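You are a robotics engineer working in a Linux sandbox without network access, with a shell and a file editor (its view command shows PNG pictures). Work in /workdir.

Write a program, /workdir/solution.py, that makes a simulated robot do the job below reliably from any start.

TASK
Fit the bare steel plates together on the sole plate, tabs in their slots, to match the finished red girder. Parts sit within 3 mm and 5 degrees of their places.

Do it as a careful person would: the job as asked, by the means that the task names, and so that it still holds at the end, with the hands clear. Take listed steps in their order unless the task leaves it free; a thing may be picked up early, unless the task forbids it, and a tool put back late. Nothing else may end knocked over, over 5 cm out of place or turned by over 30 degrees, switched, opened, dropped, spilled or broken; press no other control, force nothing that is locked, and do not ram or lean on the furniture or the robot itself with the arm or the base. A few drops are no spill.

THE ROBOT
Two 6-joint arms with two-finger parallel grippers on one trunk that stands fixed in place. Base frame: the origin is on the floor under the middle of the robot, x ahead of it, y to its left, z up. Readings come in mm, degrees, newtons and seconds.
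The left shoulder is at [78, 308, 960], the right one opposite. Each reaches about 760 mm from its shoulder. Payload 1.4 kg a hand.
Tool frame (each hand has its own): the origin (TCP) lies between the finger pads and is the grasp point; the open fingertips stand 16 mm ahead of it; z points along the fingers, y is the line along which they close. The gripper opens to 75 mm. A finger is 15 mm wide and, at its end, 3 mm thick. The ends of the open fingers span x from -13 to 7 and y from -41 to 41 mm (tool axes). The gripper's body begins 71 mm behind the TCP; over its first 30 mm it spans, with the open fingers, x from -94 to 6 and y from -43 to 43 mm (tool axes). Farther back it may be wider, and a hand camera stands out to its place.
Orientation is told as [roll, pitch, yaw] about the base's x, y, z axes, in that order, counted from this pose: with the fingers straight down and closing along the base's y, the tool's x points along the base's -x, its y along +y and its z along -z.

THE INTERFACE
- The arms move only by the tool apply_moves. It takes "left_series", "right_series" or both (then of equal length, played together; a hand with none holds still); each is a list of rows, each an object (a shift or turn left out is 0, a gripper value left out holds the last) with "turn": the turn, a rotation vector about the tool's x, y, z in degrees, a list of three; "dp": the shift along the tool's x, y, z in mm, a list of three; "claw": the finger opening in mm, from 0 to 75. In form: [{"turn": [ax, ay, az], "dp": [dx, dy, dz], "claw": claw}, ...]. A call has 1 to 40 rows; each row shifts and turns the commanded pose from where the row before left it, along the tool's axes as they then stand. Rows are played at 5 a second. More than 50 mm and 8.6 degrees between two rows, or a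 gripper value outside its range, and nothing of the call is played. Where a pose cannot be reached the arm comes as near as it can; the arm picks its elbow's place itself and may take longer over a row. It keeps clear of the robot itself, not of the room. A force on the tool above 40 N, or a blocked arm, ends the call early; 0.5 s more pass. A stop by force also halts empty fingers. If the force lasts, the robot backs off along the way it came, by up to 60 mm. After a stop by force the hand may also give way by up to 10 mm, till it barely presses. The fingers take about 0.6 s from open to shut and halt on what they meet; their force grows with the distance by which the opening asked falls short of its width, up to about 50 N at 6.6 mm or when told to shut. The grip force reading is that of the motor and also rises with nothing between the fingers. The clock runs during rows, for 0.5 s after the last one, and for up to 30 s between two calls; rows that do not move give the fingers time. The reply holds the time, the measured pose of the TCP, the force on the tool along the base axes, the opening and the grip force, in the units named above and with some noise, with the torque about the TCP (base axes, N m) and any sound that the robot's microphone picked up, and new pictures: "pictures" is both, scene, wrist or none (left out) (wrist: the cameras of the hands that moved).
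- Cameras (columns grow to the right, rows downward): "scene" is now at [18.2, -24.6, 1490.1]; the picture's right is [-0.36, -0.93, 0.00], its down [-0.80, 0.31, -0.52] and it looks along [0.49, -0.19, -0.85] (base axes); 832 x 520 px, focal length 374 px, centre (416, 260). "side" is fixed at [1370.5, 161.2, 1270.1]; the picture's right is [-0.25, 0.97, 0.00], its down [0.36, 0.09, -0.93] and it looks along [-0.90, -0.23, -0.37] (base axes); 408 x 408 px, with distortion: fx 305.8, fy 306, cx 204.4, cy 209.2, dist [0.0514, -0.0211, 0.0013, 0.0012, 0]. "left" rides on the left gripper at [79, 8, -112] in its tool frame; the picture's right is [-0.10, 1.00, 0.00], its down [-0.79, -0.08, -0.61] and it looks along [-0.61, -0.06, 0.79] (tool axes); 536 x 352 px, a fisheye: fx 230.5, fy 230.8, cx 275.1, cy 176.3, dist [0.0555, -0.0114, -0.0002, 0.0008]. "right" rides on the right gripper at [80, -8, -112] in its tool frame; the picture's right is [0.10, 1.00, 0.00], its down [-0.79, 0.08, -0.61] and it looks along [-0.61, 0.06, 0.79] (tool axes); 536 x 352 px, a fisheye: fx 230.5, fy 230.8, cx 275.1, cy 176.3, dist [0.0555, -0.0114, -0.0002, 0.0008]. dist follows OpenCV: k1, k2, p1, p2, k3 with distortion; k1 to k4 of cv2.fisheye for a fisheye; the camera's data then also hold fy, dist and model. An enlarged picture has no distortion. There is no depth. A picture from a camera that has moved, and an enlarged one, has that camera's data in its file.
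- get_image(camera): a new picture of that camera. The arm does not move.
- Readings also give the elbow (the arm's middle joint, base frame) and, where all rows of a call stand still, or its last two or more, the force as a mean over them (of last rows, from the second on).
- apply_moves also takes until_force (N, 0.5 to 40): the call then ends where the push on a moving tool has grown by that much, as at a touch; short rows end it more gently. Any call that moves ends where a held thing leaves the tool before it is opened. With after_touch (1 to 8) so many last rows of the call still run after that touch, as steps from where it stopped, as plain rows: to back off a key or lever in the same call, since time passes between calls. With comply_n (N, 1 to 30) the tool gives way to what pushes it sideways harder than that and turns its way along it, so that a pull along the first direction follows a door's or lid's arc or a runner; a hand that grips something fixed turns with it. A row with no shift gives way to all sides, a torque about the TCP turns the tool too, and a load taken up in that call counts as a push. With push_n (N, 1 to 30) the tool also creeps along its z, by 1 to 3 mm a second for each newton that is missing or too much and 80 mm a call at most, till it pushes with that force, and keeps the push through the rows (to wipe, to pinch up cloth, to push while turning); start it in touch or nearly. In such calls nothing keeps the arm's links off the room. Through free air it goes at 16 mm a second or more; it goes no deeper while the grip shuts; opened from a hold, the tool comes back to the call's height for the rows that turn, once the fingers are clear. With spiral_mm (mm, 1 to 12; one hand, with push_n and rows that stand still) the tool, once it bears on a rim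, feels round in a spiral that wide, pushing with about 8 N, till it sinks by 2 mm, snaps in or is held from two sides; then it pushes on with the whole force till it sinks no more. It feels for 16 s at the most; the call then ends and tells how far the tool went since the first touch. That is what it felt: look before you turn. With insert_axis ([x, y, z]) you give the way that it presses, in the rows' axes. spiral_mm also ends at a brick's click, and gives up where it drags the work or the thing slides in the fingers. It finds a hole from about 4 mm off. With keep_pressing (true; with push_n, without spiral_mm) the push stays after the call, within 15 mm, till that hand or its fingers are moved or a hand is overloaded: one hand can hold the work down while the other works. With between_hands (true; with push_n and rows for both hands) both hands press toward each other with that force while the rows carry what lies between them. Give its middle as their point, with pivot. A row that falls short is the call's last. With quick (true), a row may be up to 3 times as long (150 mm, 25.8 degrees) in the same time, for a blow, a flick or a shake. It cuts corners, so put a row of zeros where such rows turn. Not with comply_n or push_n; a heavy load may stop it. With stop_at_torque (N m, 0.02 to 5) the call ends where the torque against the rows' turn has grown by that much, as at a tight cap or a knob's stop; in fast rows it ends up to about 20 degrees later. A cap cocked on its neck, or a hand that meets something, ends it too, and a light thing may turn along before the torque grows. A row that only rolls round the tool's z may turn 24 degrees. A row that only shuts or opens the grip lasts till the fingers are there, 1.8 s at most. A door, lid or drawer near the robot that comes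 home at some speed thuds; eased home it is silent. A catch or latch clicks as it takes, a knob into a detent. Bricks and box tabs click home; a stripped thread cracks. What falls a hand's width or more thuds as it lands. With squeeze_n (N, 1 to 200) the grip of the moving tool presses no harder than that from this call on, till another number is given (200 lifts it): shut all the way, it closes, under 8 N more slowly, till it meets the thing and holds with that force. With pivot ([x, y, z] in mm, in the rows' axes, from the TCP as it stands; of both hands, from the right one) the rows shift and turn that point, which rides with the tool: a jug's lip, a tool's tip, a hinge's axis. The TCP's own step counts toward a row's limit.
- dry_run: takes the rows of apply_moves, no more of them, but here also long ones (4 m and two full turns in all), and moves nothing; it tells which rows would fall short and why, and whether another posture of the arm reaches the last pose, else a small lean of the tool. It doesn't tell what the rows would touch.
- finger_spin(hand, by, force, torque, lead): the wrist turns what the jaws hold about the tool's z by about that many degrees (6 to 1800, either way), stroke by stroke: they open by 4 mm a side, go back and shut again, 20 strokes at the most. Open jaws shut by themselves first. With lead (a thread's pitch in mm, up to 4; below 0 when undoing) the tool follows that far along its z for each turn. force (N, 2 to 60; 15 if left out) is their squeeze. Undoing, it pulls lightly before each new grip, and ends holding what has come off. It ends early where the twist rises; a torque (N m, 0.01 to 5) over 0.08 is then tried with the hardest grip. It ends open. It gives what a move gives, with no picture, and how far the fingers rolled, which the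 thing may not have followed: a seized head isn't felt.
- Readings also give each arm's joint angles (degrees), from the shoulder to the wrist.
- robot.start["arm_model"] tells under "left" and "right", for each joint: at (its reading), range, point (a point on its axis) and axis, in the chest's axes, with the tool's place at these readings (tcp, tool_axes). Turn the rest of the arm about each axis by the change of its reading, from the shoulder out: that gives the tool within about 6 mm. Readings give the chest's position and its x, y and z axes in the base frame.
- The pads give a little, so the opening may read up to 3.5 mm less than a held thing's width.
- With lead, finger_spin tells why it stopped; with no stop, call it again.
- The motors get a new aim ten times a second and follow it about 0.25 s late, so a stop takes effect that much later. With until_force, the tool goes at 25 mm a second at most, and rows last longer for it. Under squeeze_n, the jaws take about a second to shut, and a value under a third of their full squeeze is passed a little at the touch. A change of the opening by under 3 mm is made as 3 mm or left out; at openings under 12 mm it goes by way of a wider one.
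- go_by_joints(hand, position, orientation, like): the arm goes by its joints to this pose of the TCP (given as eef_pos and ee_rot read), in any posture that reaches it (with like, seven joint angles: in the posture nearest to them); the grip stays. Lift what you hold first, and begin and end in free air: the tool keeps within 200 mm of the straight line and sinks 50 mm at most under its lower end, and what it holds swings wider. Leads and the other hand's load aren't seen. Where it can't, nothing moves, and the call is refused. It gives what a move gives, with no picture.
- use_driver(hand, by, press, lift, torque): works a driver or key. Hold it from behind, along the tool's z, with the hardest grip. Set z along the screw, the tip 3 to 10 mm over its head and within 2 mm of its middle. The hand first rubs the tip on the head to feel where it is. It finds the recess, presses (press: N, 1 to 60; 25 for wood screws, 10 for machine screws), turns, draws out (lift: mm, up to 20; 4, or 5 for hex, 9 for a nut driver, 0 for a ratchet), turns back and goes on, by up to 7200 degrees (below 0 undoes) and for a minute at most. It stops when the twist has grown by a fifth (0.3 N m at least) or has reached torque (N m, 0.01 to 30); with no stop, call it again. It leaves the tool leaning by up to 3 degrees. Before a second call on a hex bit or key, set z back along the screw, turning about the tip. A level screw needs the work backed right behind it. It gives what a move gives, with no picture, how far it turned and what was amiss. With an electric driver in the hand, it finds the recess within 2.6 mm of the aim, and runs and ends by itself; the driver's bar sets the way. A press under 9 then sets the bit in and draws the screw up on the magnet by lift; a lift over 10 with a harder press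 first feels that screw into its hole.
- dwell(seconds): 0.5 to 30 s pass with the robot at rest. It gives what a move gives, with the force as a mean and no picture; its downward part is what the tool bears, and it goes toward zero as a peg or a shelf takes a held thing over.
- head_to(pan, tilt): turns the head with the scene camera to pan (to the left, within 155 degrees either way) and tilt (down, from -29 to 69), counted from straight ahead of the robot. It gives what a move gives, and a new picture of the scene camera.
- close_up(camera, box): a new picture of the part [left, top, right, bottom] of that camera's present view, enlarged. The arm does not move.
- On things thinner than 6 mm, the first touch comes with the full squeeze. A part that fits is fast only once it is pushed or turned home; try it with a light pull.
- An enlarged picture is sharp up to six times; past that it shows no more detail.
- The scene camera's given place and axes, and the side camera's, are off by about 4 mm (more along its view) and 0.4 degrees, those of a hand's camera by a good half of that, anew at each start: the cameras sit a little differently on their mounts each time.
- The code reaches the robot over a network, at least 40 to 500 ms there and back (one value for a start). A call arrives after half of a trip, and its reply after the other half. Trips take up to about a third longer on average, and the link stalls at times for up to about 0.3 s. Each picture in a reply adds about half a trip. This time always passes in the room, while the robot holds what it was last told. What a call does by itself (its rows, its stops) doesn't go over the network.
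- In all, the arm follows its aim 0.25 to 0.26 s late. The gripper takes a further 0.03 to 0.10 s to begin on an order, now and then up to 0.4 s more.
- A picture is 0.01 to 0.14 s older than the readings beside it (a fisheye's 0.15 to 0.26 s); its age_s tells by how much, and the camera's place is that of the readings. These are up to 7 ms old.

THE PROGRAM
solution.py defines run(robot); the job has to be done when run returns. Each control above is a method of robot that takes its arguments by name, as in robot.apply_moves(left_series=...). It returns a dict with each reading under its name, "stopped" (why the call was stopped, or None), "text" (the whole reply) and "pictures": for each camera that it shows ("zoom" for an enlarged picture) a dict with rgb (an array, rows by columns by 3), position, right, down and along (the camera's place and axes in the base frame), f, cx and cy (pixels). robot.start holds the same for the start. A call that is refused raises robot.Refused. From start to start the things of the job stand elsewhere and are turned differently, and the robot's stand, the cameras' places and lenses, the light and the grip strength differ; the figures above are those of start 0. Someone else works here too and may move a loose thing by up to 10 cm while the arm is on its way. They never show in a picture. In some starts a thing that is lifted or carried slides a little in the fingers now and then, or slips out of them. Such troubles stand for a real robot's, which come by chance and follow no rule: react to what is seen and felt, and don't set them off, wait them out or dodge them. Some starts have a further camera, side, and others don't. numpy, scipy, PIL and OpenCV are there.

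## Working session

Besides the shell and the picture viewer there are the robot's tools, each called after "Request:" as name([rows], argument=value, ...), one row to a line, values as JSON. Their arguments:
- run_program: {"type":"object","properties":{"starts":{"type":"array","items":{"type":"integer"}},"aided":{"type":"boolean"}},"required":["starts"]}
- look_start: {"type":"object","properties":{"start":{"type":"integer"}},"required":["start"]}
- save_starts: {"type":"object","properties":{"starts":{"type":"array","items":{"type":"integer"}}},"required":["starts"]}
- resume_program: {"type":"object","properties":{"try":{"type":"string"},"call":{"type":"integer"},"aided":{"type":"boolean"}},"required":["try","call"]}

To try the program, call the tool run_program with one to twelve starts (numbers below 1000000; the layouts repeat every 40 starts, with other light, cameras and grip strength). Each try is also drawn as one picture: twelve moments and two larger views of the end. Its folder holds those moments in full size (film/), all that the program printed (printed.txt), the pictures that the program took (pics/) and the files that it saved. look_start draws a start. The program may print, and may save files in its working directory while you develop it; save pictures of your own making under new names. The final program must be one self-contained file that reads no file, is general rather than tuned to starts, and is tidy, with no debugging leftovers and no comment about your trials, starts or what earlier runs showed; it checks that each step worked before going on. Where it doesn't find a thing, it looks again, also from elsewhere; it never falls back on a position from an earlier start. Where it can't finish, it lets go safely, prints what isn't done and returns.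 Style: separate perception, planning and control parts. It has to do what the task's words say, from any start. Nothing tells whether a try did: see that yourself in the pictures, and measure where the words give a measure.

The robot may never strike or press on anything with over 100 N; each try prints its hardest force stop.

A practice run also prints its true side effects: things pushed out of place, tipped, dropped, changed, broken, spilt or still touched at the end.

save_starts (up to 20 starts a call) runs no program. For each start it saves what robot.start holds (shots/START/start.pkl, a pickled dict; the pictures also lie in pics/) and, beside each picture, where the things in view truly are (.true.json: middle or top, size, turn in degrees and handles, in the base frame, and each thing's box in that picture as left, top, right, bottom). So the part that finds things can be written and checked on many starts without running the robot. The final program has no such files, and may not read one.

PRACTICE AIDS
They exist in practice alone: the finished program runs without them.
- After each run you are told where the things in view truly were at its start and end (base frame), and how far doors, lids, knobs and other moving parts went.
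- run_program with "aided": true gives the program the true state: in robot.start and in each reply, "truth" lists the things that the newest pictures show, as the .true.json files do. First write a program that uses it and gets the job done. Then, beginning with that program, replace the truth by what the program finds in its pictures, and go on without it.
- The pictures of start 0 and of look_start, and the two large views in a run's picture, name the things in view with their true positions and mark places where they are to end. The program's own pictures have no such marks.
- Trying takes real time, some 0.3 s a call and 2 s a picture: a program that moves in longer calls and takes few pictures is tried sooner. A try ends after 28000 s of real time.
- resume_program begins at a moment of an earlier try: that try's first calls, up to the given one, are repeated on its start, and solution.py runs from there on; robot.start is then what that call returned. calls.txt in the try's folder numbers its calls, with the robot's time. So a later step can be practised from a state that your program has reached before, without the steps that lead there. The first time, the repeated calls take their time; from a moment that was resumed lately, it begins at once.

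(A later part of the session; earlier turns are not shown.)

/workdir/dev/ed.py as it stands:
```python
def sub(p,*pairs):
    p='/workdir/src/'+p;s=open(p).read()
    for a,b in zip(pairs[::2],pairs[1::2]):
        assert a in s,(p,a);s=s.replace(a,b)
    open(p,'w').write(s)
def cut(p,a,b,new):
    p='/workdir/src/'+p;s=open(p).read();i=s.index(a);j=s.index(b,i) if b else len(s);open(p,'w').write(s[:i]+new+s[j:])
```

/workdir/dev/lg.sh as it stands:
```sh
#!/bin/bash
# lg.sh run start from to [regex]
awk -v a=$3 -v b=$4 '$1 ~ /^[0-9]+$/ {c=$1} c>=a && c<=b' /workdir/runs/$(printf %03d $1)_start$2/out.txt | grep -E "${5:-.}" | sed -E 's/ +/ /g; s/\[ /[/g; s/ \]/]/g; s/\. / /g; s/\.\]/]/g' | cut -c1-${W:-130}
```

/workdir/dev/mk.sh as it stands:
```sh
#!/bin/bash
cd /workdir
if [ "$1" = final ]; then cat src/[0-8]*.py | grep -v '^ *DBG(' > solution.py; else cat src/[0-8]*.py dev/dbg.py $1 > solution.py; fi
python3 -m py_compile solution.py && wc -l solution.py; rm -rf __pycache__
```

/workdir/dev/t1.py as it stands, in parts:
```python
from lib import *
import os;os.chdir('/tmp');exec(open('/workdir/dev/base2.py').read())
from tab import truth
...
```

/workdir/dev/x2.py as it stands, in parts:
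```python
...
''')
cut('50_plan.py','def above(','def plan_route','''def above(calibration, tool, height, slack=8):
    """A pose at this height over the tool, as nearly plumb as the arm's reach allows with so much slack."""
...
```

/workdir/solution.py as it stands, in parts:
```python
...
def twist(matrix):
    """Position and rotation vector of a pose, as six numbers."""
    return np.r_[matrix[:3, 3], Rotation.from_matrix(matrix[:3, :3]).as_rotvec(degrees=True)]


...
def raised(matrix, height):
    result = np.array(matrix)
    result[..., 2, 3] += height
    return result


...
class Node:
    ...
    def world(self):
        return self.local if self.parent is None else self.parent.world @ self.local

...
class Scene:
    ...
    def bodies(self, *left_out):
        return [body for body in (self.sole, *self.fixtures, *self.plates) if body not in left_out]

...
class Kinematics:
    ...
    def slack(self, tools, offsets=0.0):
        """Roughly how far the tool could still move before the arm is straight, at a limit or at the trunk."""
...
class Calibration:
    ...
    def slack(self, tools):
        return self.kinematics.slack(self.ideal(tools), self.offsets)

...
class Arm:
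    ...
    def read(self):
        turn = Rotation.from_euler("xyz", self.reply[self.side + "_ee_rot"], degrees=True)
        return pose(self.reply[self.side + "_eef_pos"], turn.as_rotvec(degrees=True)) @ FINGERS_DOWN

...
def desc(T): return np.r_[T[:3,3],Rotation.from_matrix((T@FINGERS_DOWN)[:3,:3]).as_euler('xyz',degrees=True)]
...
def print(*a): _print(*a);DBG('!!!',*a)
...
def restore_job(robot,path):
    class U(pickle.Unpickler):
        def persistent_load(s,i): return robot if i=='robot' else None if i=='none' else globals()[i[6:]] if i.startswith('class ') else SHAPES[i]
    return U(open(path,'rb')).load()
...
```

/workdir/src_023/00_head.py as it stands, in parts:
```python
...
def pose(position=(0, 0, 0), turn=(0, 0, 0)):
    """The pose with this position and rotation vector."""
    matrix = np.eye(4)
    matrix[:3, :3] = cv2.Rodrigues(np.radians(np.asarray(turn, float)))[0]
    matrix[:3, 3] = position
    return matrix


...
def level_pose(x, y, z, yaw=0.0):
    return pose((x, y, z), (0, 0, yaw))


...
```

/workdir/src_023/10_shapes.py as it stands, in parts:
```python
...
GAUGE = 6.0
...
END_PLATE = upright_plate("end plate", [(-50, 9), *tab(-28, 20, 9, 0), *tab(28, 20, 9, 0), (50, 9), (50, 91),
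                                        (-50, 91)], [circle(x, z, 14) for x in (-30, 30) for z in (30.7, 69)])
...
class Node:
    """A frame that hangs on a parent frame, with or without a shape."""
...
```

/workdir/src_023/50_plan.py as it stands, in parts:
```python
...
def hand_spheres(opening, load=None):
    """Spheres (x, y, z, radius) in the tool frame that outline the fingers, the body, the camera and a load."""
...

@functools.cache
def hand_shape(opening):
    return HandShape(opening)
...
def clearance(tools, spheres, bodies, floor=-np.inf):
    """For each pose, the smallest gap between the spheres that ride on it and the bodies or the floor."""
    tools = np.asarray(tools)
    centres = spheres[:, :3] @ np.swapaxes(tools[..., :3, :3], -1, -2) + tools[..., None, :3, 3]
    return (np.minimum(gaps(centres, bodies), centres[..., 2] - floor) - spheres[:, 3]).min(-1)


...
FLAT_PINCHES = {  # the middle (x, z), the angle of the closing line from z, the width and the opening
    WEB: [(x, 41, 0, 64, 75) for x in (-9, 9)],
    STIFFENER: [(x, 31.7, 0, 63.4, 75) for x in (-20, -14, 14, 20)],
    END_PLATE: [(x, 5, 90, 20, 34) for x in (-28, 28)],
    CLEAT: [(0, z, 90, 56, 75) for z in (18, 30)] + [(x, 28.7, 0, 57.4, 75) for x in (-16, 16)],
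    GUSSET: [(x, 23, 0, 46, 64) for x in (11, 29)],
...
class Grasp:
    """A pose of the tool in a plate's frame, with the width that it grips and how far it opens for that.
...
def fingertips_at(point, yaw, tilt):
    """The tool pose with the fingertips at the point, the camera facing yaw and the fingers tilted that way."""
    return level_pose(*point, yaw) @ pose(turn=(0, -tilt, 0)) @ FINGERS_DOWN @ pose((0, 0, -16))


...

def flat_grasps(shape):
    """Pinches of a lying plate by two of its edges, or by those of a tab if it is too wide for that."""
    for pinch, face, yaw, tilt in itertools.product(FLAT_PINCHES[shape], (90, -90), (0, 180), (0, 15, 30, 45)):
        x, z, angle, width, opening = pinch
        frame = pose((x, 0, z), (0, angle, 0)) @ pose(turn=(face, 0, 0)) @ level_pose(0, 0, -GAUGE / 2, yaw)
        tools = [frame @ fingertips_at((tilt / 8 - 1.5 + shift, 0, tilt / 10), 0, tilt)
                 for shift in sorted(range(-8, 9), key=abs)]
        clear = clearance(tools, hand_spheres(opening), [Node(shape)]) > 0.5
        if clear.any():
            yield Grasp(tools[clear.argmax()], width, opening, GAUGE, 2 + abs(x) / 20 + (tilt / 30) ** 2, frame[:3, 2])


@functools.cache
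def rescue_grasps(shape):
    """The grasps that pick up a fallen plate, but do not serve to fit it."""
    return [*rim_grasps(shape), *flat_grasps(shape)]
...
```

```bash
cd /workdir; for s in 48 121; do grep -E 'PINCH|=====|!!!|grasp dev' runs/025_start$s/out.txt | sed -E 's/ +/ /g'| cut -c1-110; W=120 bash dev/lg.sh 25 $s 18 34 '^[0-9]+ l ' | head -7; done
```

```text
 grasp dev [ 0.4 0.1 1.5 0.1 -0.1 0.1]
===== diag8 -0.5 0.8 1.4251523498546737 [455.3 216.1 746.9 90. -0.3 -0.2]
PINCH 63.8
 grasp dev [ 0.3 -1. -0.5 -0.3 -0. -0.6]
!!! diag8 -0.5 0.8 width 63.8 63.6 slid [ 0.1 -0. -0.5 -0.3 0.2 -0.8]
===== diag0 -1.5 0 1.9736404459092047 [455.2 216.4 746.6 90.1 0.5 -0.7]
PINCH 63.6
 grasp dev [-0.6 -1.7 -1. 0.2 0. 0.1]
!!! diag0 -1.5 0 width 63.6 63.6 slid [-0.1 0.3 0. 0.3 0.3 0.9]
===== diag14 0.3 1 2.2990829752672757 [458.3 217.2 746.7 90.1 -1.5 -0.4]
PINCH 0.0
PINCH 0.0
PINCH 0.0
!!! diag14 0.3 1 Trouble the fingers do not get around the end plate
===== diag8 -0.5 -1 1000.0 [459.5 213.1 746.9 89.9 -3.9 -3.9]
===== diag-8 -2 0 1000.0 [460.4 213.5 745.3 89.7 -4.1 -3.8]
!!! Not properly fitted: web, stiffener, stiffener, stiffener, flange plate, end plate, end plate, cleat, guss
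22 l [216.2 467.6 985.7 0.4 -28.6 -10.1] err [-1.4 -0.1 0.1 -0.1 -0 0.1] F [0.1, 0.1, -0.8] w 27.9 
23 l [456.8 315.1 907.1 0.9 -22.9 0.8] err [15.6 13.2 26.9 1 -2.9 0.4] F [-0.2, 1.2, -0.9] w 27.9 
25 l [442.3 302.1 866.2 -0.2 -20.3 0.3] err [0.9 0.1 0.2 -0 -0.3 0.1] F [1.6, 1.0, -0.3] w 27.9 
27 l [441.8 300.1 819 -0.1 -20.1 0.1] err [0.4 -1.7 1.1 0.1 -0.1 -0.1] F [-0.2, 0.3, 0.2] w 27.9 
29 l [441.8 301.2 818.3 -0.2 -20.2 -0] err [0.3 0.3 0.3 0 -0.2 -0.1] F [-0.5, -0.2, 0.8] w 27.9 
30 l [441.1 301.2 816.5 -0.1 -19.8 -0] err [-0.4 0.3 -1.4 0.1 0.2 -0.1] F [0.5, 0.0, 0.3] w 5.8 
32 l [440.6 301.1 844.6 -0 -20.1 -0.1] err [-0.5 0.5 0.1 -0 -0.2 0.1] F [0.3, 0.5, -4.0] w 5.8 
 grasp dev [-0.5 -0.2 -0.6 -0.1 0. 0.3]
===== diag8 -0.5 0.8 1.4983883979551604 [531.5 289.5 741.2 87.8 23.3 23.3]
PINCH 63.6
 grasp dev [-0.2 -0.7 0.7 0.2 -0.1 0.7]
!!! diag8 -0.5 0.8 width 63.6 63.6 slid [-0.3 0. -0.2 -0.6 0.7 -1. ]
===== diag0 -1.5 0 1.9820460881205177 [532.2 289.9 741.1 87.8 22.5 24.2]
PINCH 63.6
 grasp dev [ 0.4 -1.4 -0.9 0.4 -0. -0.3]
!!! diag0 -1.5 0 Trouble stopped in row 26 (left hand): the held thing left the tool; the commanded pose is no
===== diag14 0.3 1 1.9349707365849274 [ 536.8 299. 741. -6.1 124.3 -124.4]
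PINCH 0.0
PINCH 0.0
!!! diag14 0.3 1 Trouble the fingers do not get around the end plate
===== diag8 -0.5 -1 1000.0 [ 538.5 295.2 741.1 -2. 126.3 -126.4]
===== diag-8 -2 0 1000.0 [ 539.9 295.9 739. -1.7 126.1 -126.5]
!!! Not properly fitted: web, stiffener, stiffener, stiffener, flange plate, end plate, end plate, cleat, guss
22 l [228.5 443.4 975.3 -4.4 -27.8 -11] err [-0.9 -0.2 1.4 0.2 0 -0.1] F [-0.2, -0.5, 0.0] w 28.6 
23 l [408.6 305.6 898.4 1.3 -22.8 0.3] err [15.2 11.2 25.2 1.2 -2.8 0.2] F [-0.8, 0.4, -0.8] w 28.6 
25 l [393.5 294.6 860 -0.4 -20.4 -0] err [1.2 0.3 -0.5 -0.4 -0.4 0.1] F [1.0, 0.6, -0.3] w 28.6 
27 l [394.4 294.4 813.9 0.2 -20.3 -0.4] err [2 -0.2 1.5 0.2 -0.3 -0.3] F [0.1, 0.1, 0.5] w 28.6 
29 l [392.6 293.1 813.4 0.1 -20 -0.4] err [0.2 -1.6 0.7 -0 0.2 -0.1] F [0.7, -0.1, 1.0] w 28.6 
30 l [392.6 293.3 813.5 0.6 -20 -0.6] err [0.2 -1.5 0.8 0.5 0.2 -0.3] F [1.1, -0.2, 0.4] w 5.8 
32 l [392.1 293.9 839 0.4 -20 -0.5] err [-0.6 -0.1 -2.1 -0.1 0 0] F [0.9, -0.5, -4.0] w 5.8 
```

```bash
cd /workdir; python3 - <<'E'
import sys;sys.path.insert(0,'/workdir/dev')
from ed import *
sub('50_plan.py','''    END_PLATE: [(x, 5, 90, 20, 34) for x in (-28, 28)],
''','''    END_PLATE: [(0, 49.85, angle, 63.6, 68) for angle in (-57.4, 57.4)],
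''')
cut('50_plan.py','def flat_grasps','@functools.cache\ndef rescue_grasps','''def flat_grasps(shape):
    """Pinches of a lying plate by two of its edges; an end plate is too wide for that, and is taken by two holes."""
    by_holes = shape is END_PLATE
    tilts = (5, 8) if by_holes else (0, 15, 30, 45)
    for pinch, face, yaw, tilt in itertools.product(FLAT_PINCHES[shape], (90, -90), (0, 180), tilts):
        x, z, angle, width, opening = pinch
        frame = pose((x, 0, z), (0, angle, 0)) @ pose(turn=(face, 0, 0)) @ level_pose(0, 0, -GAUGE / 2, yaw)
        tools = [frame @ fingertips_at((tilt / 8 - 1.5 + shift, 0, tilt / 10), 0, tilt)
                 for shift in sorted(range(-8, 9), key=abs)]
        clear = (clearance(tools, hand_spheres(opening), [Node(shape)]) > 0.5) | by_holes
        if clear.any():
            yield Grasp(tools[clear.argmax()], width, opening, GAUGE, 2 + abs(x) / 20 + (tilt / 30) ** 2, frame[:3, 2])


''')
E
sed -e 's/for i in RNG.choice(4,1,replace=False): DROPS.*/pass/' dev/h2.py > dev/h2e.py; bash dev/mk.sh dev/h2e.py
```

```text
2731 solution.py
```

Request:
run_program(starts=[48,121,81,116])

```text
start 48: the program ran to its end; ended at 444 s after 166 calls; force stops 0; side effects: none; picture: runs/026_start48/film.png
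truly, at the start (base frame, mm): sole plate middle [594.0, 123.0, 745.0], turned -92.0 degrees; slotted web middle [550.0, -240.0, 787.0], turned -90.0 degrees; stiffener middle [450.0, 400.0, 780.0], turned 0.0 degrees; stiffener middle [450.0, 350.0, 780.0], turned 0.0 degrees; stiffener middle [450.0, 250.0, 780.0], turned 0.0 degrees; girder end plate middle [450.0, 450.0, 793.0], turned 0.0 degrees; girder end plate middle [450.0, 300.0, 793.0], turned 0.0 degrees; flange plate middle [335.0, 70.0, 765.0], turned -90.0 degrees; purlin cleat middle [400.0, -215.0, 777.0], turned 0.0 degrees; purlin cleat middle [400.0, -265.0, 777.0], turned 0.0 degrees; slotted gusset middle [400.0, -165.0, 771.0], turned 0.0 degrees; slotted gusset middle [400.0, -315.0, 771.0], turned 0.0 degrees
truly, at the end (base frame, mm): sole plate middle [466.0, 14.0, 745.0], turned -119.0 degrees; slotted web middle [550.0, -240.0, 787.0], turned -90.0 degrees; stiffener middle [450.0, 400.0, 780.0], turned 0.0 degrees; stiffener middle [450.0, 350.0, 780.0], turned 0.0 degrees; stiffener middle [450.0, 250.0, 780.0], turned 0.0 degrees; girder end plate middle [450.0, 450.0, 793.0], turned 0.0 degrees; girder end plate middle [440.0, 300.0, 793.0], turned 180.0 degrees; flange plate middle [335.0, 70.0, 765.0], turned -90.0 degrees; purlin cleat middle [400.0, -215.0, 777.0], turned 0.0 degrees; purlin cleat middle [400.0, -265.0, 777.0], turned 0.0 degrees; slotted gusset middle [400.0, -165.0, 771.0], turned 0.0 degrees; slotted gusset middle [400.0, -315.0, 771.0], turned 0.0 degrees
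Trouble: the left hand has no hold of the plate.
OK end plate
Not properly fitted: web, stiffener, stiffener, stiffener, flange plate, end plate, end plate, cleat, gusset, cleat, gusset.

start 121: the program ran to its end; ended at 352 s after 130 calls; force stops 0; side effects: none; picture: runs/026_start121/film.png
truly, at the start (base frame, mm): sole plate middle [406.0, 31.0, 745.0], turned 90.0 degrees; slotted web middle [500.0, -240.0, 787.0], turned -90.0 degrees; stiffener middle [400.0, 400.0, 780.0], turned 0.0 degrees; stiffener middle [400.0, 350.0, 780.0], turned 0.0 degrees; stiffener middle [400.0, 250.0, 780.0], turned 0.0 degrees; girder end plate middle [400.0, 450.0, 793.0], turned 0.0 degrees; girder end plate middle [400.0, 300.0, 793.0], turned 0.0 degrees; flange plate middle [285.0, 70.0, 765.0], turned -90.0 degrees; purlin cleat middle [350.0, -215.0, 777.0], turned 0.0 degrees; purlin cleat middle [350.0, -265.0, 777.0], turned 0.0 degrees; slotted gusset middle [350.0, -165.0, 771.0], turned 0.0 degrees; slotted gusset middle [350.0, -315.0, 771.0], turned 0.0 degrees
truly, at the end (base frame, mm): sole plate middle [406.0, 31.0, 745.0], turned 90.0 degrees; slotted web middle [500.0, -240.0, 787.0], turned -90.0 degrees; stiffener middle [400.0, 400.0, 780.0], turned 0.0 degrees; stiffener middle [400.0, 350.0, 780.0], turned 0.0 degrees; stiffener middle [400.0, 252.0, 780.0], turned 0.0 degrees; girder end plate middle [400.0, 450.0, 793.0], turned 0.0 degrees; girder end plate middle [553.0, 73.0, 743.0], turned 60.0 degrees; flange plate middle [285.0, 70.0, 765.0], turned -90.0 degrees; purlin cleat middle [350.0, -215.0, 777.0], turned 0.0 degrees; purlin cleat middle [350.0, -265.0, 777.0], turned 0.0 degrees; slotted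 gusset middle [350.0, -165.0, 771.0], turned 0.0 degrees; slotted gusset middle [350.0, -315.0, 771.0], turned 0.0 degrees
Trouble: the left hand has no hold of the plate.
Trouble: the end plate did not stay in its place.
Trouble: no hand can bring the end plate to its place.
FAILED end plate
Not properly fitted: web, stiffener, stiffener, stiffener, flange plate, end plate, end plate, cleat, gusset, cleat, gusset.

start 81: the program ran to its end; ended at 363 s after 113 calls; force stops 0; side effects: none; picture: runs/026_start81/film.png
truly, at the start (base frame, mm): sole plate middle [406.0, 31.0, 745.0], turned 90.0 degrees; slotted web middle [500.0, -240.0, 787.0], turned -90.0 degrees; stiffener middle [400.0, 400.0, 780.0], turned 0.0 degrees; stiffener middle [400.0, 350.0, 780.0], turned 0.0 degrees; stiffener middle [400.0, 250.0, 780.0], turned 0.0 degrees; girder end plate middle [400.0, 450.0, 793.0], turned 0.0 degrees; girder end plate middle [400.0, 300.0, 793.0], turned 0.0 degrees; flange plate middle [285.0, 70.0, 765.0], turned -90.0 degrees; purlin cleat middle [350.0, -215.0, 777.0], turned 0.0 degrees; purlin cleat middle [350.0, -265.0, 777.0], turned 0.0 degrees; slotted gusset middle [351.0, -165.0, 771.0], turned 0.0 degrees; slotted gusset middle [351.0, -315.0, 771.0], turned 0.0 degrees; finished girder middle [700.0, 50.0, 806.0], turned -102.0 degrees
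truly, at the end (base frame, mm): sole plate middle [406.0, 31.0, 745.0], turned 90.0 degrees; slotted web middle [500.0, -240.0, 787.0], turned -90.0 degrees; stiffener middle [400.0, 400.0, 780.0], turned 0.0 degrees; stiffener middle [400.0, 350.0, 780.0], turned 0.0 degrees; stiffener middle [400.0, 252.0, 780.0], turned 0.0 degrees; girder end plate middle [400.0, 450.0, 793.0], turned 0.0 degrees; girder end plate middle [245.0, -439.0, 785.0], turned 91.0 degrees; flange plate middle [285.0, 70.0, 765.0], turned -90.0 degrees; purlin cleat middle [350.0, -215.0, 777.0], turned 0.0 degrees; purlin cleat middle [350.0, -265.0, 777.0], turned 0.0 degrees; slotted gusset middle [351.0, -165.0, 771.0], turned 0.0 degrees; slotted gusset middle [351.0, -315.0, 771.0], turned 0.0 degrees
Trouble: the left hand has no hold of the plate.
Trouble: the right hand's camera does not show the bench where it was.
Trouble: the right hand's camera does not show the bench where it was.
FAILED end plate
Not properly fitted: web, stiffener, stiffener, stiffener, flange plate, end plate, end plate, cleat, gusset, cleat, gusset.

start 116: the program ran to its end; ended at 199 s after 66 calls; force stops 0; side effects: none; picture: runs/026_start116/film.png
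truly, at the start (base frame, mm): sole plate middle [434.0, -100.0, 745.0], turned -77.0 degrees; slotted web middle [500.0, -390.0, 787.0], turned -90.0 degrees; stiffener middle [400.0, 250.0, 780.0], turned 0.0 degrees; stiffener middle [400.0, 200.0, 780.0], turned 0.0 degrees; stiffener middle [400.0, 100.0, 780.0], turned 0.0 degrees; girder end plate middle [400.0, 300.0, 793.0], turned 0.0 degrees; girder end plate middle [400.0, 150.0, 793.0], turned 0.0 degrees; flange plate middle [285.0, -80.0, 765.0], turned -90.0 degrees; purlin cleat middle [350.0, -365.0, 777.0], turned 0.0 degrees; purlin cleat middle [350.0, -415.0, 777.0], turned 0.0 degrees; slotted gusset middle [350.0, -315.0, 771.0], turned 0.0 degrees; slotted gusset middle [350.0, -465.0, 771.0], turned 0.0 degrees; finished girder middle [700.0, -100.0, 806.0], turned -102.0 degrees
truly, at the end (base frame, mm): sole plate middle [434.0, -100.0, 745.0], turned -77.0 degrees; slotted web middle [500.0, -390.0, 787.0], turned -90.0 degrees; stiffener middle [400.0, 250.0, 780.0], turned 0.0 degrees; stiffener middle [400.0, 200.0, 780.0], turned 0.0 degrees; stiffener middle [400.0, 100.0, 780.0], turned 0.0 degrees; girder end plate middle [400.0, 300.0, 793.0], turned 0.0 degrees; girder end plate middle [483.0, -48.0, 752.0], turned -6.0 degrees; flange plate middle [285.0, -80.0, 765.0], turned -90.0 degrees; purlin cleat middle [350.0, -365.0, 777.0], turned 0.0 degrees; purlin cleat middle [350.0, -415.0, 777.0], turned 0.0 degrees; slotted gusset middle [350.0, -315.0, 771.0], turned 0.0 degrees; slotted gusset middle [350.0, -465.0, 771.0], turned 0.0 degrees
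Trouble: the right hand has no hold of the plate.
Trouble: no hand can bring the end plate to its place.
Trouble: no hand can bring the end plate to its place.
FAILED end plate
Not properly fitted: web, stiffener, stiffener, stiffener, flange plate, end plate, end plate, cleat, gusset, cleat, gusset.
```

```bash
cd /workdir; for s in 121 81 116; do echo "--- $s"; grep -E '=====|!!!|grasp dev|DROP|hand-over|hunt|RESULT|inhand|^ck' runs/026_start$s/out.txt | sed -E 's/ +/ /g'| cut -c1-140; done
```

```text
--- 121
===== end plate left [ -4.5 0. 66. 0. -20. 0. ] 6.0 sole
 grasp dev [ 0.4 -0.1 1. 0. -0.1 0.3]
 inhand [-0.1 0.1 0.6 -0.1 0.2 -0. ] [[0.58, 0.69, 0.65]]
DROP 38 end plate [373.6 225.9 890. 11.1 -19.9 -0.4]
!!! Trouble: the left hand has no hold of the plate.
ck 41 take_stock
 hunt end plate 3 223 0.85 [427. 147. 751. 90.] 203 0.85 [427. 147. 751. 90.] 202 0.86 [427. 147. 751. 90.]
 hand-over cost 6.009281778318782 [ 3.5 1001.9]
===== end plate left [ 1.2 -13.4 51.8 -82.2 57.1 -170.8] 63.6 hand
 grasp dev [0.4 1.6 0.8 0.1 0. 0.4]
 inhand [ 1.1 -0.2 -0.1 0.4 -0.9 -0.7] [[0.66, 0.7, 0.59]]
 inhand [ 0. -0.7 0.1 -0.5 -0. 0. ] [[0.62, 0.69, 0.75]]
 grasp dev [-0.9 0.1 -0. 0.1 0.2 -0.1]
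 inhand [-1.2 0.1 -0.2 -0.1 1.2 0.2] [[0.69, 0.66]]
===== end plate right [ 5.9 -0.2 63.6 -0.2 -38.7 180. ] 6.0 sole
 inhand [-0.1 0.1 0.8 0.3 -0.2 -0.1] [[0.64, 0.65, 0.72]]
RESULT end plate [ -2.9 -1.9 2.8 -12.7 -1.4 -3.6]
!!! Trouble: the end plate did not stay in its place.
ck 112 take_stock
 hunt end plate 3 -3 0.34 [513. 125. 774. 86.] -3 0.32 [488. 115. 778. 106.] -4 0.26 [569. 87. 792. 107.]
 hunt end plate 3 213 0.87 [550. 67. 741. 90.] 212 0.87 [550. 67. 741. 90.] 212 0.88 [550. 67. 741. 90.]
 hand-over cost 1000.0 [1002. 1001.3]
 hand-over cost 1000.0 [4279.8 1005.1]
!!! Trouble: no hand can bring the end plate to its place.
!!! FAILED end plate
ck 130 leave
ck 130 leave
!!! Not properly fitted: web, stiffener, stiffener, stiffener, flange plate, end plate, end plate, cleat, gusset, cleat, gusset.
--- 81
===== end plate left [ -4.5 0. 66. 0. -20. 0. ] 6.0 sole
 grasp dev [-0.1 -0.3 -0.2 -0.2 0.1 0.1]
 inhand [-0.3 0.3 0.4 0.2 0.1 0.1] [[0.55, 0.56, 0.71]]
DROP 38 end plate [410.7 217.3 890. 15.9 -20.1 -0.4]
!!! Trouble: the left hand has no hold of the plate.
ck 41 take_stock
 hunt end plate 3 133 0.87 [398. 197. 760. 70.] 131 0.87 [398. 197. 760. 70.] 131 0.87 [398. 197. 760. 70.]
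 hand-over cost 4.911918907530198 [ 2. 1056.6]
===== end plate left [ -1.2 -13.4 47.9 97.8 -57.1 -9.2] 63.6 hand
 grasp dev [-0.4 0.5 -0.6 -0.1 0. -0.1]
 inhand [ 0.9 -0.2 -0.1 -0.3 -1.1 0.1] [[0.62, 0.57, 0.75]]
 inhand [ 0.1 -0.4 -0. -0.1 -0.1 0.3] [[0.64, 0.55, 0.7]]
 grasp dev [ 0.8 -0.3 0.8 0. -0.1 0. ]
 inhand [-2. -0. -3.2 0.1 -0.6 0.2] [[0.57, 0.63]]
===== end plate right [ 13.3 0.1 65.5 0.1 -40.7 179.7] 6.0 sole
!!! Trouble: the right hand's camera does not show the bench where it was.
ck 93 take_stock
===== end plate right [ 13.3 0.1 65.5 0.1 -40.7 179.7] 6.0 sole
!!! Trouble: the right hand's camera does not show the bench where it was.
!!! FAILED end plate
ck 103 leave
ck 113 leave
!!! Not properly fitted: web, stiffener, stiffener, stiffener, flange plate, end plate, end plate, cleat, gusset, cleat, gusset.
--- 116
===== end plate right [ -5.3 0. 63.3 0. -40. 0. ] 6.0 sole
 grasp dev [ 0.8 0.1 4.2 0.5 -0. -0.1]
 inhand [-0.3 -0.2 0.4 -0.4 0.2 0.1] [[0.59, 0.62, 0.61]]
DROP 41 end plate [470.4 -78.8 820. -12.3 -40.1 8.9]
!!! Trouble: the right hand has no hold of the plate.
ck 44 take_stock
 hunt end plate 3 246 0.86 [487. -42. 749. 93.] 246 0.86 [487. -42. 749. 93.] 170 0.75 [488. -33. 749. 87.]
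 hand-over cost 1000.0 [1001.8 1001.4]
 hand-over cost 1000.0 [1001.7 1005.8]
!!! Trouble: no hand can bring the end plate to its place.
ck 59 take_stock
 hand-over cost 1000.0 [1001.8 1001.4]
 hand-over cost 1000.0 [1001.7 1005.9]
!!! Trouble: no hand can bring the end plate to its place.
!!! FAILED end plate
ck 66 leave
ck 66 leave
!!! Not properly fitted: web, stiffener, stiffener, stiffener, flange plate, end plate, end plate, cleat, gusset, cleat, gusset.
```

```bash
cd /workdir; grep -h '=====' runs/0{16,17,19,23}_start*/out.txt | grep -E 'bench$' | awk '{print $2,$3}' | sort | uniq -c; mkdir -p /tmp/w && cd /tmp/w && cat > t.py <<'E'
import sys
exec(open('/workdir/solution.py').read())
for path in ('026_start116/ck_66.pkl','026_start121/ck_130.pkl'):
    J=restore_job(None,'/workdir/runs/'+path);sc=J.scene;P=J.planner
    p=[p for p in sc.plates if p.shape is END_PLATE and p.parent is None][0]
    print(twist(p.world),sc.bench_height,twist(sc.sole.world),clearance(p.world,np.c_[p.shape.outline,np.zeros(len(p.shape.outline))],sc.bodies(p),sc.bench_height))
    G=[g for g in flat_grasps(END_PLATE) if (p.world@g.tool)[2,2]<0]
    for g in G:
        T=raised(p.world,4)@g.tool
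        print(desc(T),clearance(T,hand_spheres(68),sc.bodies(p),sc.bench_height).round(1),[c.slack(np.array([T,raised(T,24)])).round() for c in P.calibrations.values()])
E
python3 t.py
```

```text
      1 gusset right
[483.8 -87.3 749.1 -92.4  11.4   1.5] 736.9390709699828 [438.2 -94.2 736.9   0.    0.  103.1] -2.6321515412123517
[489.6 -39.  764.    5.1   1.9  51. ] 4.0 [array([-30., -32.]), array([-32., -34.])]
[489.3 -39.4 764.2   5.1  -1.1  50.7] 4.3 [array([-29., -31.]), array([-20., -23.])]
[ 492.4  -35.5  763.4   -5.2  -11.9 -128.1] 2.7 [array([-28., -30.]), array([-80., -80.])]
[ 492.7  -35.1  763.6   -5.3  -14.9 -127.8] 2.7 [array([-28., -31.]), array([-81., -81.])]
[490.  -35.2 763.8  -8.4  -3.2 -63.1] 5.3 [array([-46., -48.]), array([-26., -33.])]
[489.8 -34.8 764.   -8.5  -6.2 -62.6] 5.2 [array([-34., -37.]), array([-27., -33.])]
[492.  -39.3 763.6   8.5  -6.7 115.5] 4.9 [array([-72., -72.]), array([-24., -31.])]
[492.2 -39.7 763.8   8.5  -9.6 115. ] 4.9 [array([-72., -72.]), array([-24., -31.])]
[510.9  90.  741.3  81.1  46.4  46.3] 738.5040937356691 [402.8  24.6 738.5  -0.    0.  -90. ] -0.2503085463996513
[551.5  64.6 758.7  -0.   -5.    2.1] 3.7 [array([-13., -16.]), array([-104., -106.])]
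[551.1  64.6 758.9  -0.   -8.    2.1] 3.7 [array([-13., -13.]), array([-93., -95.])]
[ 556.1   64.8  758.7    0.    -5.  -177.9] 3.7 [array([-65., -65.]), array([-68., -71.])]
[ 556.5   64.8  758.9    0.    -8.  -177.9] 3.7 [array([-66., -66.]), array([-79., -81.])]
[554.8  62.7 758.7   0.   -5.  116.9] 3.7 [array([-48., -48.]), array([-90., -92.])]
[555.   62.3 758.9   0.   -8.  116.9] 3.7 [array([-50., -50.]), array([-88., -90.])]
[552.8  66.8 758.7  -0.   -5.  -63.1] 3.7 [array([-13., -14.]), array([-82., -85.])]
[552.6  67.2 758.9  -0.   -8.  -63.1] 3.7 [array([-13., -13.]), array([-84., -87.])]
```

```bash
cd /workdir; bash dev/mk.sh; rm -rf src_027; cp -r src src_027; df -h /workdir | tail -1; du -sh runs
```

```text
2682 solution.py
/dev/vda        252G  7.2G   74G   9% /
5.7G	runs
```

Request:
run_program(starts=[48,37,50,51,53,54,55,56,57,58])

```text
start 48: the program ran to its end; ended at 1291 s after 779 calls; force stops 0; side effects: none; picture: runs/027_start48/film.png
truly, at the start (base frame, mm): sole plate middle [594.0, 123.0, 745.0], turned -92.0 degrees; slotted web middle [550.0, -240.0, 787.0], turned -90.0 degrees; stiffener middle [450.0, 400.0, 780.0], turned 0.0 degrees; stiffener middle [450.0, 350.0, 780.0], turned 0.0 degrees; stiffener middle [450.0, 250.0, 780.0], turned 0.0 degrees; girder end plate middle [450.0, 450.0, 793.0], turned 0.0 degrees; girder end plate middle [450.0, 300.0, 793.0], turned 0.0 degrees; flange plate middle [335.0, 70.0, 765.0], turned -90.0 degrees; purlin cleat middle [400.0, -215.0, 777.0], turned 0.0 degrees; purlin cleat middle [400.0, -265.0, 777.0], turned 0.0 degrees; slotted gusset middle [400.0, -165.0, 771.0], turned 0.0 degrees; slotted gusset middle [400.0, -315.0, 771.0],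 turned 0.0 degrees
truly, at the end (base frame, mm): sole plate middle [472.0, 18.0, 745.0], turned -119.0 degrees; slotted web middle [472.0, 18.0, 780.0], turned -119.0 degrees; stiffener middle [442.0, -34.0, 782.0], turned -29.0 degrees; stiffener middle [501.0, 71.0, 782.0], turned -29.0 degrees; stiffener middle [472.0, 19.0, 782.0], turned -29.0 degrees; girder end plate middle [450.0, 450.0, 793.0], turned 0.0 degrees; girder end plate middle [280.0, 484.0, 785.0], turned 89.0 degrees; flange plate middle [472.0, 18.0, 817.0], turned -119.0 degrees; purlin cleat middle [400.0, -215.0, 777.0], turned 0.0 degrees; purlin cleat middle [400.0, -265.0, 777.0], turned 0.0 degrees; slotted gusset middle [400.0, -165.0, 771.0], turned 0.0 degrees; slotted gusset middle [400.0, -315.0, 771.0], turned 0.0 degrees
Looking again: the plate rack is not clearly seen.
Trouble: the end plate does not go into its slots.
Trouble: the end plate does not go into its slots.
Trouble: the end plate does not go into its slots.
Trouble: the end plate does not go into its slots.
Trouble: the end plate does not go into its slots.
Stopping: a step failed too often.
Trouble: the end plate does not go into its slots.
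Not properly fitted: end plate, end plate, cleat, gusset, cleat, gusset.

start 37: the program ran to its end; ended at 1161 s after 553 calls; force stops 0; side effects: none; picture: runs/027_start37/film.png
truly, at the start (base frame, mm): sole plate middle [614.0, -8.0, 745.0], turned -153.0 degrees; slotted web middle [650.0, -340.0, 787.0], turned -90.0 degrees; stiffener middle [550.0, 300.0, 780.0], turned 0.0 degrees; stiffener middle [550.0, 250.0, 780.0], turned 0.0 degrees; stiffener middle [550.0, 150.0, 780.0], turned 0.0 degrees; girder end plate middle [550.0, 350.0, 793.0], turned 0.0 degrees; girder end plate middle [550.0, 200.0, 793.0], turned 0.0 degrees; flange plate middle [435.0, -30.0, 765.0], turned -90.0 degrees; purlin cleat middle [500.0, -315.0, 777.0], turned 0.0 degrees; purlin cleat middle [500.0, -365.0, 777.0], turned 0.0 degrees; slotted gusset middle [500.0, -265.0, 771.0], turned 0.0 degrees; slotted gusset middle [500.0, -415.0, 771.0], turned 0.0 degrees
truly, at the end (base frame, mm): sole plate middle [532.0, -28.0, 745.0], turned -91.0 degrees; slotted web middle [532.0, -27.0, 780.0], turned -91.0 degrees; stiffener middle [530.0, -88.0, 782.0], turned -1.0 degrees; stiffener middle [533.0, 33.0, 782.0], turned -1.0 degrees; stiffener middle [531.0, -28.0, 782.0], turned -2.0 degrees; girder end plate middle [534.0, 87.0, 786.0], turned -1.0 degrees; girder end plate middle [530.0, -142.0, 786.0], turned -1.0 degrees; flange plate middle [531.0, -28.0, 817.0], turned -91.0 degrees; purlin cleat middle [530.0, -108.0, 843.0], turned -1.0 degrees; purlin cleat middle [533.0, 53.0, 843.0], turned -1.0 degrees; slotted gusset middle [532.0, 33.0, 843.0], turned 88.0 degrees; slotted gusset middle [530.0, -88.0, 843.0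], turned -91.0 degrees
The girder is complete.

start 50: the program ran to its end; ended at 923 s after 436 calls; force stops 0; side effects: none; picture: runs/027_start50/film.png
truly, at the start (base frame, mm): sole plate middle [563.0, 4.0, 745.0], turned -109.0 degrees; slotted web middle [600.0, -290.0, 787.0], turned -90.0 degrees; stiffener middle [500.0, 350.0, 780.0], turned 0.0 degrees; stiffener middle [500.0, 300.0, 780.0], turned 0.0 degrees; stiffener middle [500.0, 200.0, 780.0], turned 0.0 degrees; girder end plate middle [500.0, 400.0, 793.0], turned 0.0 degrees; girder end plate middle [500.0, 250.0, 793.0], turned 0.0 degrees; flange plate middle [380.0, 17.0, 765.0], turned -87.0 degrees; purlin cleat middle [450.0, -265.0, 777.0], turned 0.0 degrees; purlin cleat middle [450.0, -315.0, 777.0], turned 0.0 degrees; slotted gusset middle [450.0, -215.0, 771.0], turned 0.0 degrees; slotted gusset middle [450.0, -365.0, 771.0], turned 0.0 degrees
truly, at the end (base frame, mm): sole plate middle [514.0, -48.0, 745.0], turned -92.0 degrees; slotted web middle [514.0, -48.0, 780.0], turned -92.0 degrees; stiffener middle [515.0, 12.0, 782.0], turned -2.0 degrees; stiffener middle [513.0, -48.0, 782.0], turned -2.0 degrees; stiffener middle [512.0, -108.0, 782.0], turned -2.0 degrees; girder end plate middle [517.0, 66.0, 786.0], turned -2.0 degrees; girder end plate middle [511.0, -162.0, 786.0], turned -2.0 degrees; flange plate middle [513.0, -48.0, 817.0], turned -92.0 degrees; purlin cleat middle [510.0, -128.0, 843.0], turned -1.0 degrees; purlin cleat middle [515.0, 32.0, 843.0], turned -2.0 degrees; slotted gusset middle [515.0, 12.0, 843.0], turned 89.0 degrees; slotted gusset middle [511.0, -109.0, 843.0], turned -92.0 degrees
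The girder is complete.

start 51: the program ran to its end; ended at 1224 s after 566 calls; force stops 0; side effects: none; picture: runs/027_start51/film.png
truly, at the start (base frame, mm): sole plate middle [462.0, -134.0, 745.0], turned -144.0 degrees; slotted web middle [500.0, -390.0, 787.0], turned -90.0 degrees; stiffener middle [400.0, 250.0, 780.0], turned 0.0 degrees; stiffener middle [400.0, 200.0, 780.0], turned 0.0 degrees; stiffener middle [400.0, 100.0, 780.0], turned 0.0 degrees; girder end plate middle [400.0, 300.0, 793.0], turned 0.0 degrees; girder end plate middle [400.0, 150.0, 793.0], turned 0.0 degrees; flange plate middle [283.0, -81.0, 765.0], turned -87.0 degrees; purlin cleat middle [350.0, -365.0, 777.0], turned 0.0 degrees; purlin cleat middle [350.0, -415.0, 777.0], turned 0.0 degrees; slotted gusset middle [350.0, -315.0, 771.0], turned 0.0 degrees; slotted gusset middle [350.0, -465.0, 771.0], turned 0.0 degrees; finished girder middle [700.0, -100.0, 806.0], turned -102.0 degrees
truly, at the end (base frame, mm): sole plate middle [462.0, -134.0, 745.0], turned -144.0 degrees; slotted web middle [462.0, -134.0, 780.0], turned 36.0 degrees; stiffener middle [413.0, -169.0, 782.0], turned -54.0 degrees; stiffener middle [462.0, -133.0, 782.0], turned -54.0 degrees; stiffener middle [510.0, -98.0, 782.0], turned -53.0 degrees; girder end plate middle [370.0, -201.0, 786.0], turned -54.0 degrees; girder end plate middle [554.0, -67.0, 786.0], turned -54.0 degrees; flange plate middle [461.0, -134.0, 817.0], turned -144.0 degrees; purlin cleat middle [397.0, -181.0, 843.0], turned -54.0 degrees; purlin cleat middle [526.0, -87.0, 843.0], turned -54.0 degrees; slotted gusset middle [412.0, -169.0, 843.0], turned -144.0 degrees;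 slotted gusset middle [510.0, -99.0, 843.0], turned 36.0 degrees
Trouble: stopped in row 9 (right hand): the held thing left the tool; the commanded pose is now the measured one.
Trouble: stopped in row 6 (right hand): the held thing left the tool; the commanded pose is now the measured one.
Trouble: stopped in row 6 (right hand): the held thing left the tool; the commanded pose is now the measured one.
The girder is complete.

start 53: the program ran to its end; ended at 867 s after 467 calls; force stops 0; side effects: none; picture: runs/027_start53/film.png
truly, at the start (base frame, mm): sole plate middle [583.0, 9.0, 745.0], turned 78.0 degrees; slotted web middle [650.0, -290.0, 787.0], turned -90.0 degrees; stiffener middle [550.0, 350.0, 780.0], turned 0.0 degrees; stiffener middle [550.0, 300.0, 780.0], turned 0.0 degrees; stiffener middle [550.0, 200.0, 780.0], turned 0.0 degrees; girder end plate middle [550.0, 400.0, 793.0], turned 0.0 degrees; girder end plate middle [550.0, 250.0, 793.0], turned 0.0 degrees; flange plate middle [435.0, 20.0, 765.0], turned -90.0 degrees; purlin cleat middle [500.0, -265.0, 777.0], turned 0.0 degrees; purlin cleat middle [500.0, -315.0, 777.0], turned 0.0 degrees; slotted gusset middle [500.0, -215.0, 771.0], turned 0.0 degrees; slotted gusset middle [500.0, -365.0, 771.0], turned 0.0 degrees
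truly, at the end (base frame, mm): sole plate middle [543.0, -48.0, 745.0], turned 71.0 degrees; slotted web middle [542.0, -48.0, 780.0], turned -109.0 degrees; stiffener middle [562.0, 9.0, 782.0], turned -19.0 degrees; stiffener middle [542.0, -48.0, 782.0], turned -20.0 degrees; stiffener middle [523.0, -105.0, 782.0], turned -19.0 degrees; girder end plate middle [580.0, 60.0, 786.0], turned -19.0 degrees; girder end plate middle [505.0, -156.0, 786.0], turned -19.0 degrees; flange plate middle [542.0, -48.0, 817.0], turned -109.0 degrees; purlin cleat middle [516.0, -124.0, 843.0], turned -19.0 degrees; purlin cleat middle [568.0, 27.0, 843.0], turned -19.0 degrees; slotted gusset middle [522.0, -106.0, 843.0], turned -109.0 degrees; slotted gusset middle [562.0, 8.0, 843.0], turned 71.0 degrees
The girder is complete.

start 54: the program ran to its end; ended at 900 s after 473 calls; force stops 0; side effects: none; picture: runs/027_start54/film.png
truly, at the start (base frame, mm): sole plate middle [517.0, -25.0, 745.0], turned 139.0 degrees; slotted web middle [550.0, -290.0, 787.0], turned -90.0 degrees; stiffener middle [450.0, 350.0, 780.0], turned 0.0 degrees; stiffener middle [450.0, 300.0, 780.0], turned 0.0 degrees; stiffener middle [450.0, 200.0, 780.0], turned 0.0 degrees; girder end plate middle [450.0, 400.0, 793.0], turned 0.0 degrees; girder end plate middle [450.0, 250.0, 793.0], turned 0.0 degrees; flange plate middle [335.0, 20.0, 765.0], turned -90.0 degrees; purlin cleat middle [400.0, -265.0, 777.0], turned 0.0 degrees; purlin cleat middle [400.0, -315.0, 777.0], turned 0.0 degrees; slotted gusset middle [400.0, -215.0, 771.0], turned 0.0 degrees; slotted gusset middle [400.0, -365.0, 771.0], turned 0.0 degrees
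truly, at the end (base frame, mm): sole plate middle [473.0, -7.0, 745.0], turned 102.0 degrees; slotted web middle [473.0, -8.0, 780.0], turned 102.0 degrees; stiffener middle [473.0, -8.0, 782.0], turned 12.0 degrees; stiffener middle [486.0, -66.0, 782.0], turned 12.0 degrees; stiffener middle [460.0, 51.0, 782.0], turned 12.0 degrees; girder end plate middle [497.0, -119.0, 786.0], turned 12.0 degrees; girder end plate middle [449.0, 104.0, 786.0], turned 12.0 degrees; flange plate middle [473.0, -7.0, 817.0], turned -78.0 degrees; purlin cleat middle [456.0, 70.0, 843.0], turned 12.0 degrees; purlin cleat middle [490.0, -86.0, 843.0], turned 12.0 degrees; slotted gusset middle [460.0, 51.0, 843.0], turned 102.0 degrees; slotted gusset middle [486.0, -67.0, 843.0], turned -78.0 degrees
The girder is complete.

start 55: the program ran to its end; ended at 878 s after 480 calls; force stops 0; side effects: none; picture: runs/027_start55/film.png
truly, at the start (base frame, mm): sole plate middle [623.0, -18.0, 745.0], turned -135.0 degrees; slotted web middle [650.0, -340.0, 787.0], turned -90.0 degrees; stiffener middle [550.0, 300.0, 780.0], turned 0.0 degrees; stiffener middle [550.0, 250.0, 780.0], turned 0.0 degrees; stiffener middle [550.0, 150.0, 780.0], turned 0.0 degrees; girder end plate middle [550.0, 350.0, 793.0], turned 0.0 degrees; girder end plate middle [550.0, 200.0, 793.0], turned 0.0 degrees; flange plate middle [440.0, -33.0, 765.0], turned -93.0 degrees; purlin cleat middle [500.0, -315.0, 777.0], turned 0.0 degrees; purlin cleat middle [500.0, -365.0, 777.0], turned 0.0 degrees; slotted gusset middle [501.0, -265.0, 771.0], turned 0.0 degrees; slotted gusset middle [501.0, -415.0, 771.0], turned 0.0 degrees
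truly, at the end (base frame, mm): sole plate middle [541.0, -58.0, 745.0], turned -95.0 degrees; slotted web middle [540.0, -58.0, 780.0], turned -95.0 degrees; stiffener middle [535.0, -117.0, 782.0], turned -5.0 degrees; stiffener middle [540.0, -58.0, 782.0], turned -5.0 degrees; stiffener middle [545.0, 2.0, 782.0], turned -5.0 degrees; girder end plate middle [550.0, 55.0, 786.0], turned -5.0 degrees; girder end plate middle [531.0, -172.0, 786.0], turned -5.0 degrees; flange plate middle [540.0, -58.0, 817.0], turned -95.0 degrees; purlin cleat middle [533.0, -138.0, 843.0], turned -4.0 degrees; purlin cleat middle [547.0, 22.0, 843.0], turned -5.0 degrees; slotted gusset middle [535.0, -119.0, 843.0], turned -95.0 degrees; slotted gusset middle [546.0, 3.0, 843.0], turned 85.0 degrees
The girder is complete.

start 56: the program ran to its end; ended at 711 s after 289 calls; force stops 0; side effects: none; picture: runs/027_start56/film.png
truly, at the start (base frame, mm): sole plate middle [611.0, -42.0, 745.0], turned 89.0 degrees; slotted web middle [650.0, -340.0, 787.0], turned -90.0 degrees; stiffener middle [550.0, 300.0, 780.0], turned 0.0 degrees; stiffener middle [550.0, 250.0, 780.0], turned 0.0 degrees; stiffener middle [550.0, 150.0, 780.0], turned 0.0 degrees; girder end plate middle [550.0, 350.0, 793.0], turned 0.0 degrees; girder end plate middle [550.0, 200.0, 793.0], turned 0.0 degrees; flange plate middle [435.0, -27.0, 765.0], turned -87.0 degrees; purlin cleat middle [500.0, -315.0, 777.0], turned 0.0 degrees; purlin cleat middle [500.0, -365.0, 777.0], turned 0.0 degrees; slotted gusset middle [500.0, -265.0, 771.0], turned 0.0 degrees; slotted gusset middle [500.0, -415.0, 771.0], turned 0.0 degrees
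truly, at the end (base frame, mm): sole plate middle [566.0, -69.0, 745.0], turned 70.0 degrees; slotted web middle [565.0, -69.0, 780.0], turned -110.0 degrees; stiffener middle [585.0, -12.0, 782.0], turned -20.0 degrees; stiffener middle [545.0, -125.0, 782.0], turned -20.0 degrees; stiffener middle [565.0, -69.0, 782.0], turned -20.0 degrees; girder end plate middle [550.0, 350.0, 793.0], turned 0.0 degrees; girder end plate middle [550.0, 200.0, 793.0], turned 0.0 degrees; flange plate middle [513.0, -537.0, 743.0], turned -180.0 degrees; purlin cleat middle [500.0, -315.0, 777.0], turned 0.0 degrees; purlin cleat middle [500.0, -365.0, 777.0], turned 0.0 degrees; slotted gusset middle [500.0, -265.0, 771.0], turned 0.0 degrees; slotted gusset middle [500.0, -415.0, 771.0], turned 0.0 degrees
Trouble: the right hand's camera does not show the sole plate where it was.
Trouble: the right hand's camera does not show the sole plate where it was.
Trouble: the right hand's camera does not show the sole plate where it was.
Trouble: the right hand's camera does not show the sole plate where it was.
Trouble: the right hand's camera does not show the sole plate where it was.
Stopping: a step failed too often.
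Trouble: the right hand's camera does not show the bearer where it was.
Not properly fitted: flange plate, end plate, end plate, cleat, gusset, cleat, gusset.

start 57: the program ran to its end; ended at 1605 s after 808 calls; force stops 0; side effects: none; picture: runs/027_start57/film.png
truly, at the start (base frame, mm): sole plate middle [477.0, -79.0, 745.0], turned 126.0 degrees; slotted web middle [500.0, -390.0, 787.0], turned -90.0 degrees; stiffener middle [400.0, 250.0, 780.0], turned 0.0 degrees; stiffener middle [400.0, 200.0, 780.0], turned 0.0 degrees; stiffener middle [400.0, 100.0, 780.0], turned 0.0 degrees; girder end plate middle [400.0, 300.0, 793.0], turned 0.0 degrees; girder end plate middle [400.0, 150.0, 793.0], turned 0.0 degrees; flange plate middle [285.0, -80.0, 765.0], turned -90.0 degrees; purlin cleat middle [350.0, -365.0, 777.0], turned 0.0 degrees; purlin cleat middle [350.0, -415.0, 777.0], turned 0.0 degrees; slotted gusset middle [350.0, -315.0, 771.0], turned 0.0 degrees; slotted gusset middle [350.0, -465.0, 771.0], turned 0.0 degrees
truly, at the end (base frame, mm): sole plate middle [477.0, -79.0, 745.0], turned 126.0 degrees; slotted web middle [477.0, -79.0, 780.0], turned -54.0 degrees; stiffener middle [441.0, -31.0, 782.0], turned 36.0 degrees; stiffener middle [512.0, -127.0, 782.0], turned 36.0 degrees; stiffener middle [477.0, -79.0, 782.0], turned 36.0 degrees; girder end plate middle [409.0, 13.0, 786.0], turned 36.0 degrees; girder end plate middle [545.0, -171.0, 786.0], turned 36.0 degrees; flange plate middle [477.0, -79.0, 817.0], turned -53.0 degrees; purlin cleat middle [524.0, -143.0, 843.0], turned 36.0 degrees; purlin cleat middle [429.0, -15.0, 843.0], turned 36.0 degrees; slotted gusset middle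 [440.0, -31.0, 843.0], turned 126.0 degrees; slotted gusset middle [512.0, -127.0, 843.0], turned -54.0 degrees
Trouble: stopped in row 6 (right hand): the held thing left the tool; the commanded pose is now the measured one.
Trouble: stopped in row 8 (right hand): the held thing left the tool; the commanded pose is now the measured one.
Trouble: the gusset does not go into its slots.
Trouble: the gusset does not go into its slots.
Trouble: the cleat slid in the fingers.
The girder is complete.

start 58: the program ran to its end; ended at 910 s after 494 calls; force stops 0; side effects: none; picture: runs/027_start58/film.png
truly, at the start (base frame, mm): sole plate middle [605.0, -167.0, 745.0], turned 102.0 degrees; slotted web middle [650.0, -440.0, 787.0], turned -90.0 degrees; stiffener middle [550.0, 200.0, 780.0], turned 0.0 degrees; stiffener middle [550.0, 150.0, 780.0], turned 0.0 degrees; stiffener middle [550.0, 50.0, 780.0], turned 0.0 degrees; girder end plate middle [550.0, 250.0, 793.0], turned 0.0 degrees; girder end plate middle [550.0, 100.0, 793.0], turned 0.0 degrees; flange plate middle [435.0, -130.0, 765.0], turned -90.0 degrees; purlin cleat middle [500.0, -415.0, 777.0], turned 0.0 degrees; purlin cleat middle [500.0, -465.0, 777.0], turned 0.0 degrees; slotted gusset middle [500.0, -365.0, 771.0], turned 0.0 degrees; slotted gusset middle [500.0, -515.0, 771.0], turned 0.0 degrees
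truly, at the end (base frame, mm): sole plate middle [563.0, -123.0, 745.0], turned 75.0 degrees; slotted web middle [562.0, -123.0, 780.0], turned -105.0 degrees; stiffener middle [577.0, -65.0, 782.0], turned -15.0 degrees; stiffener middle [562.0, -123.0, 782.0], turned -15.0 degrees; stiffener middle [547.0, -181.0, 782.0], turned -15.0 degrees; girder end plate middle [591.0, -13.0, 786.0], turned -14.0 degrees; girder end plate middle [534.0, -233.0, 786.0], turned -14.0 degrees; flange plate middle [562.0, -123.0, 817.0], turned -104.0 degrees; purlin cleat middle [542.0, -200.0, 843.0], turned -14.0 degrees; purlin cleat middle [582.0, -45.0, 843.0], turned -14.0 degrees; slotted gusset middle [547.0, -182.0, 843.0], turned -105.0 degrees; slotted gusset middle [576.0, -64.0, 843.0], turned 75.0 degrees
The girder is complete.
```

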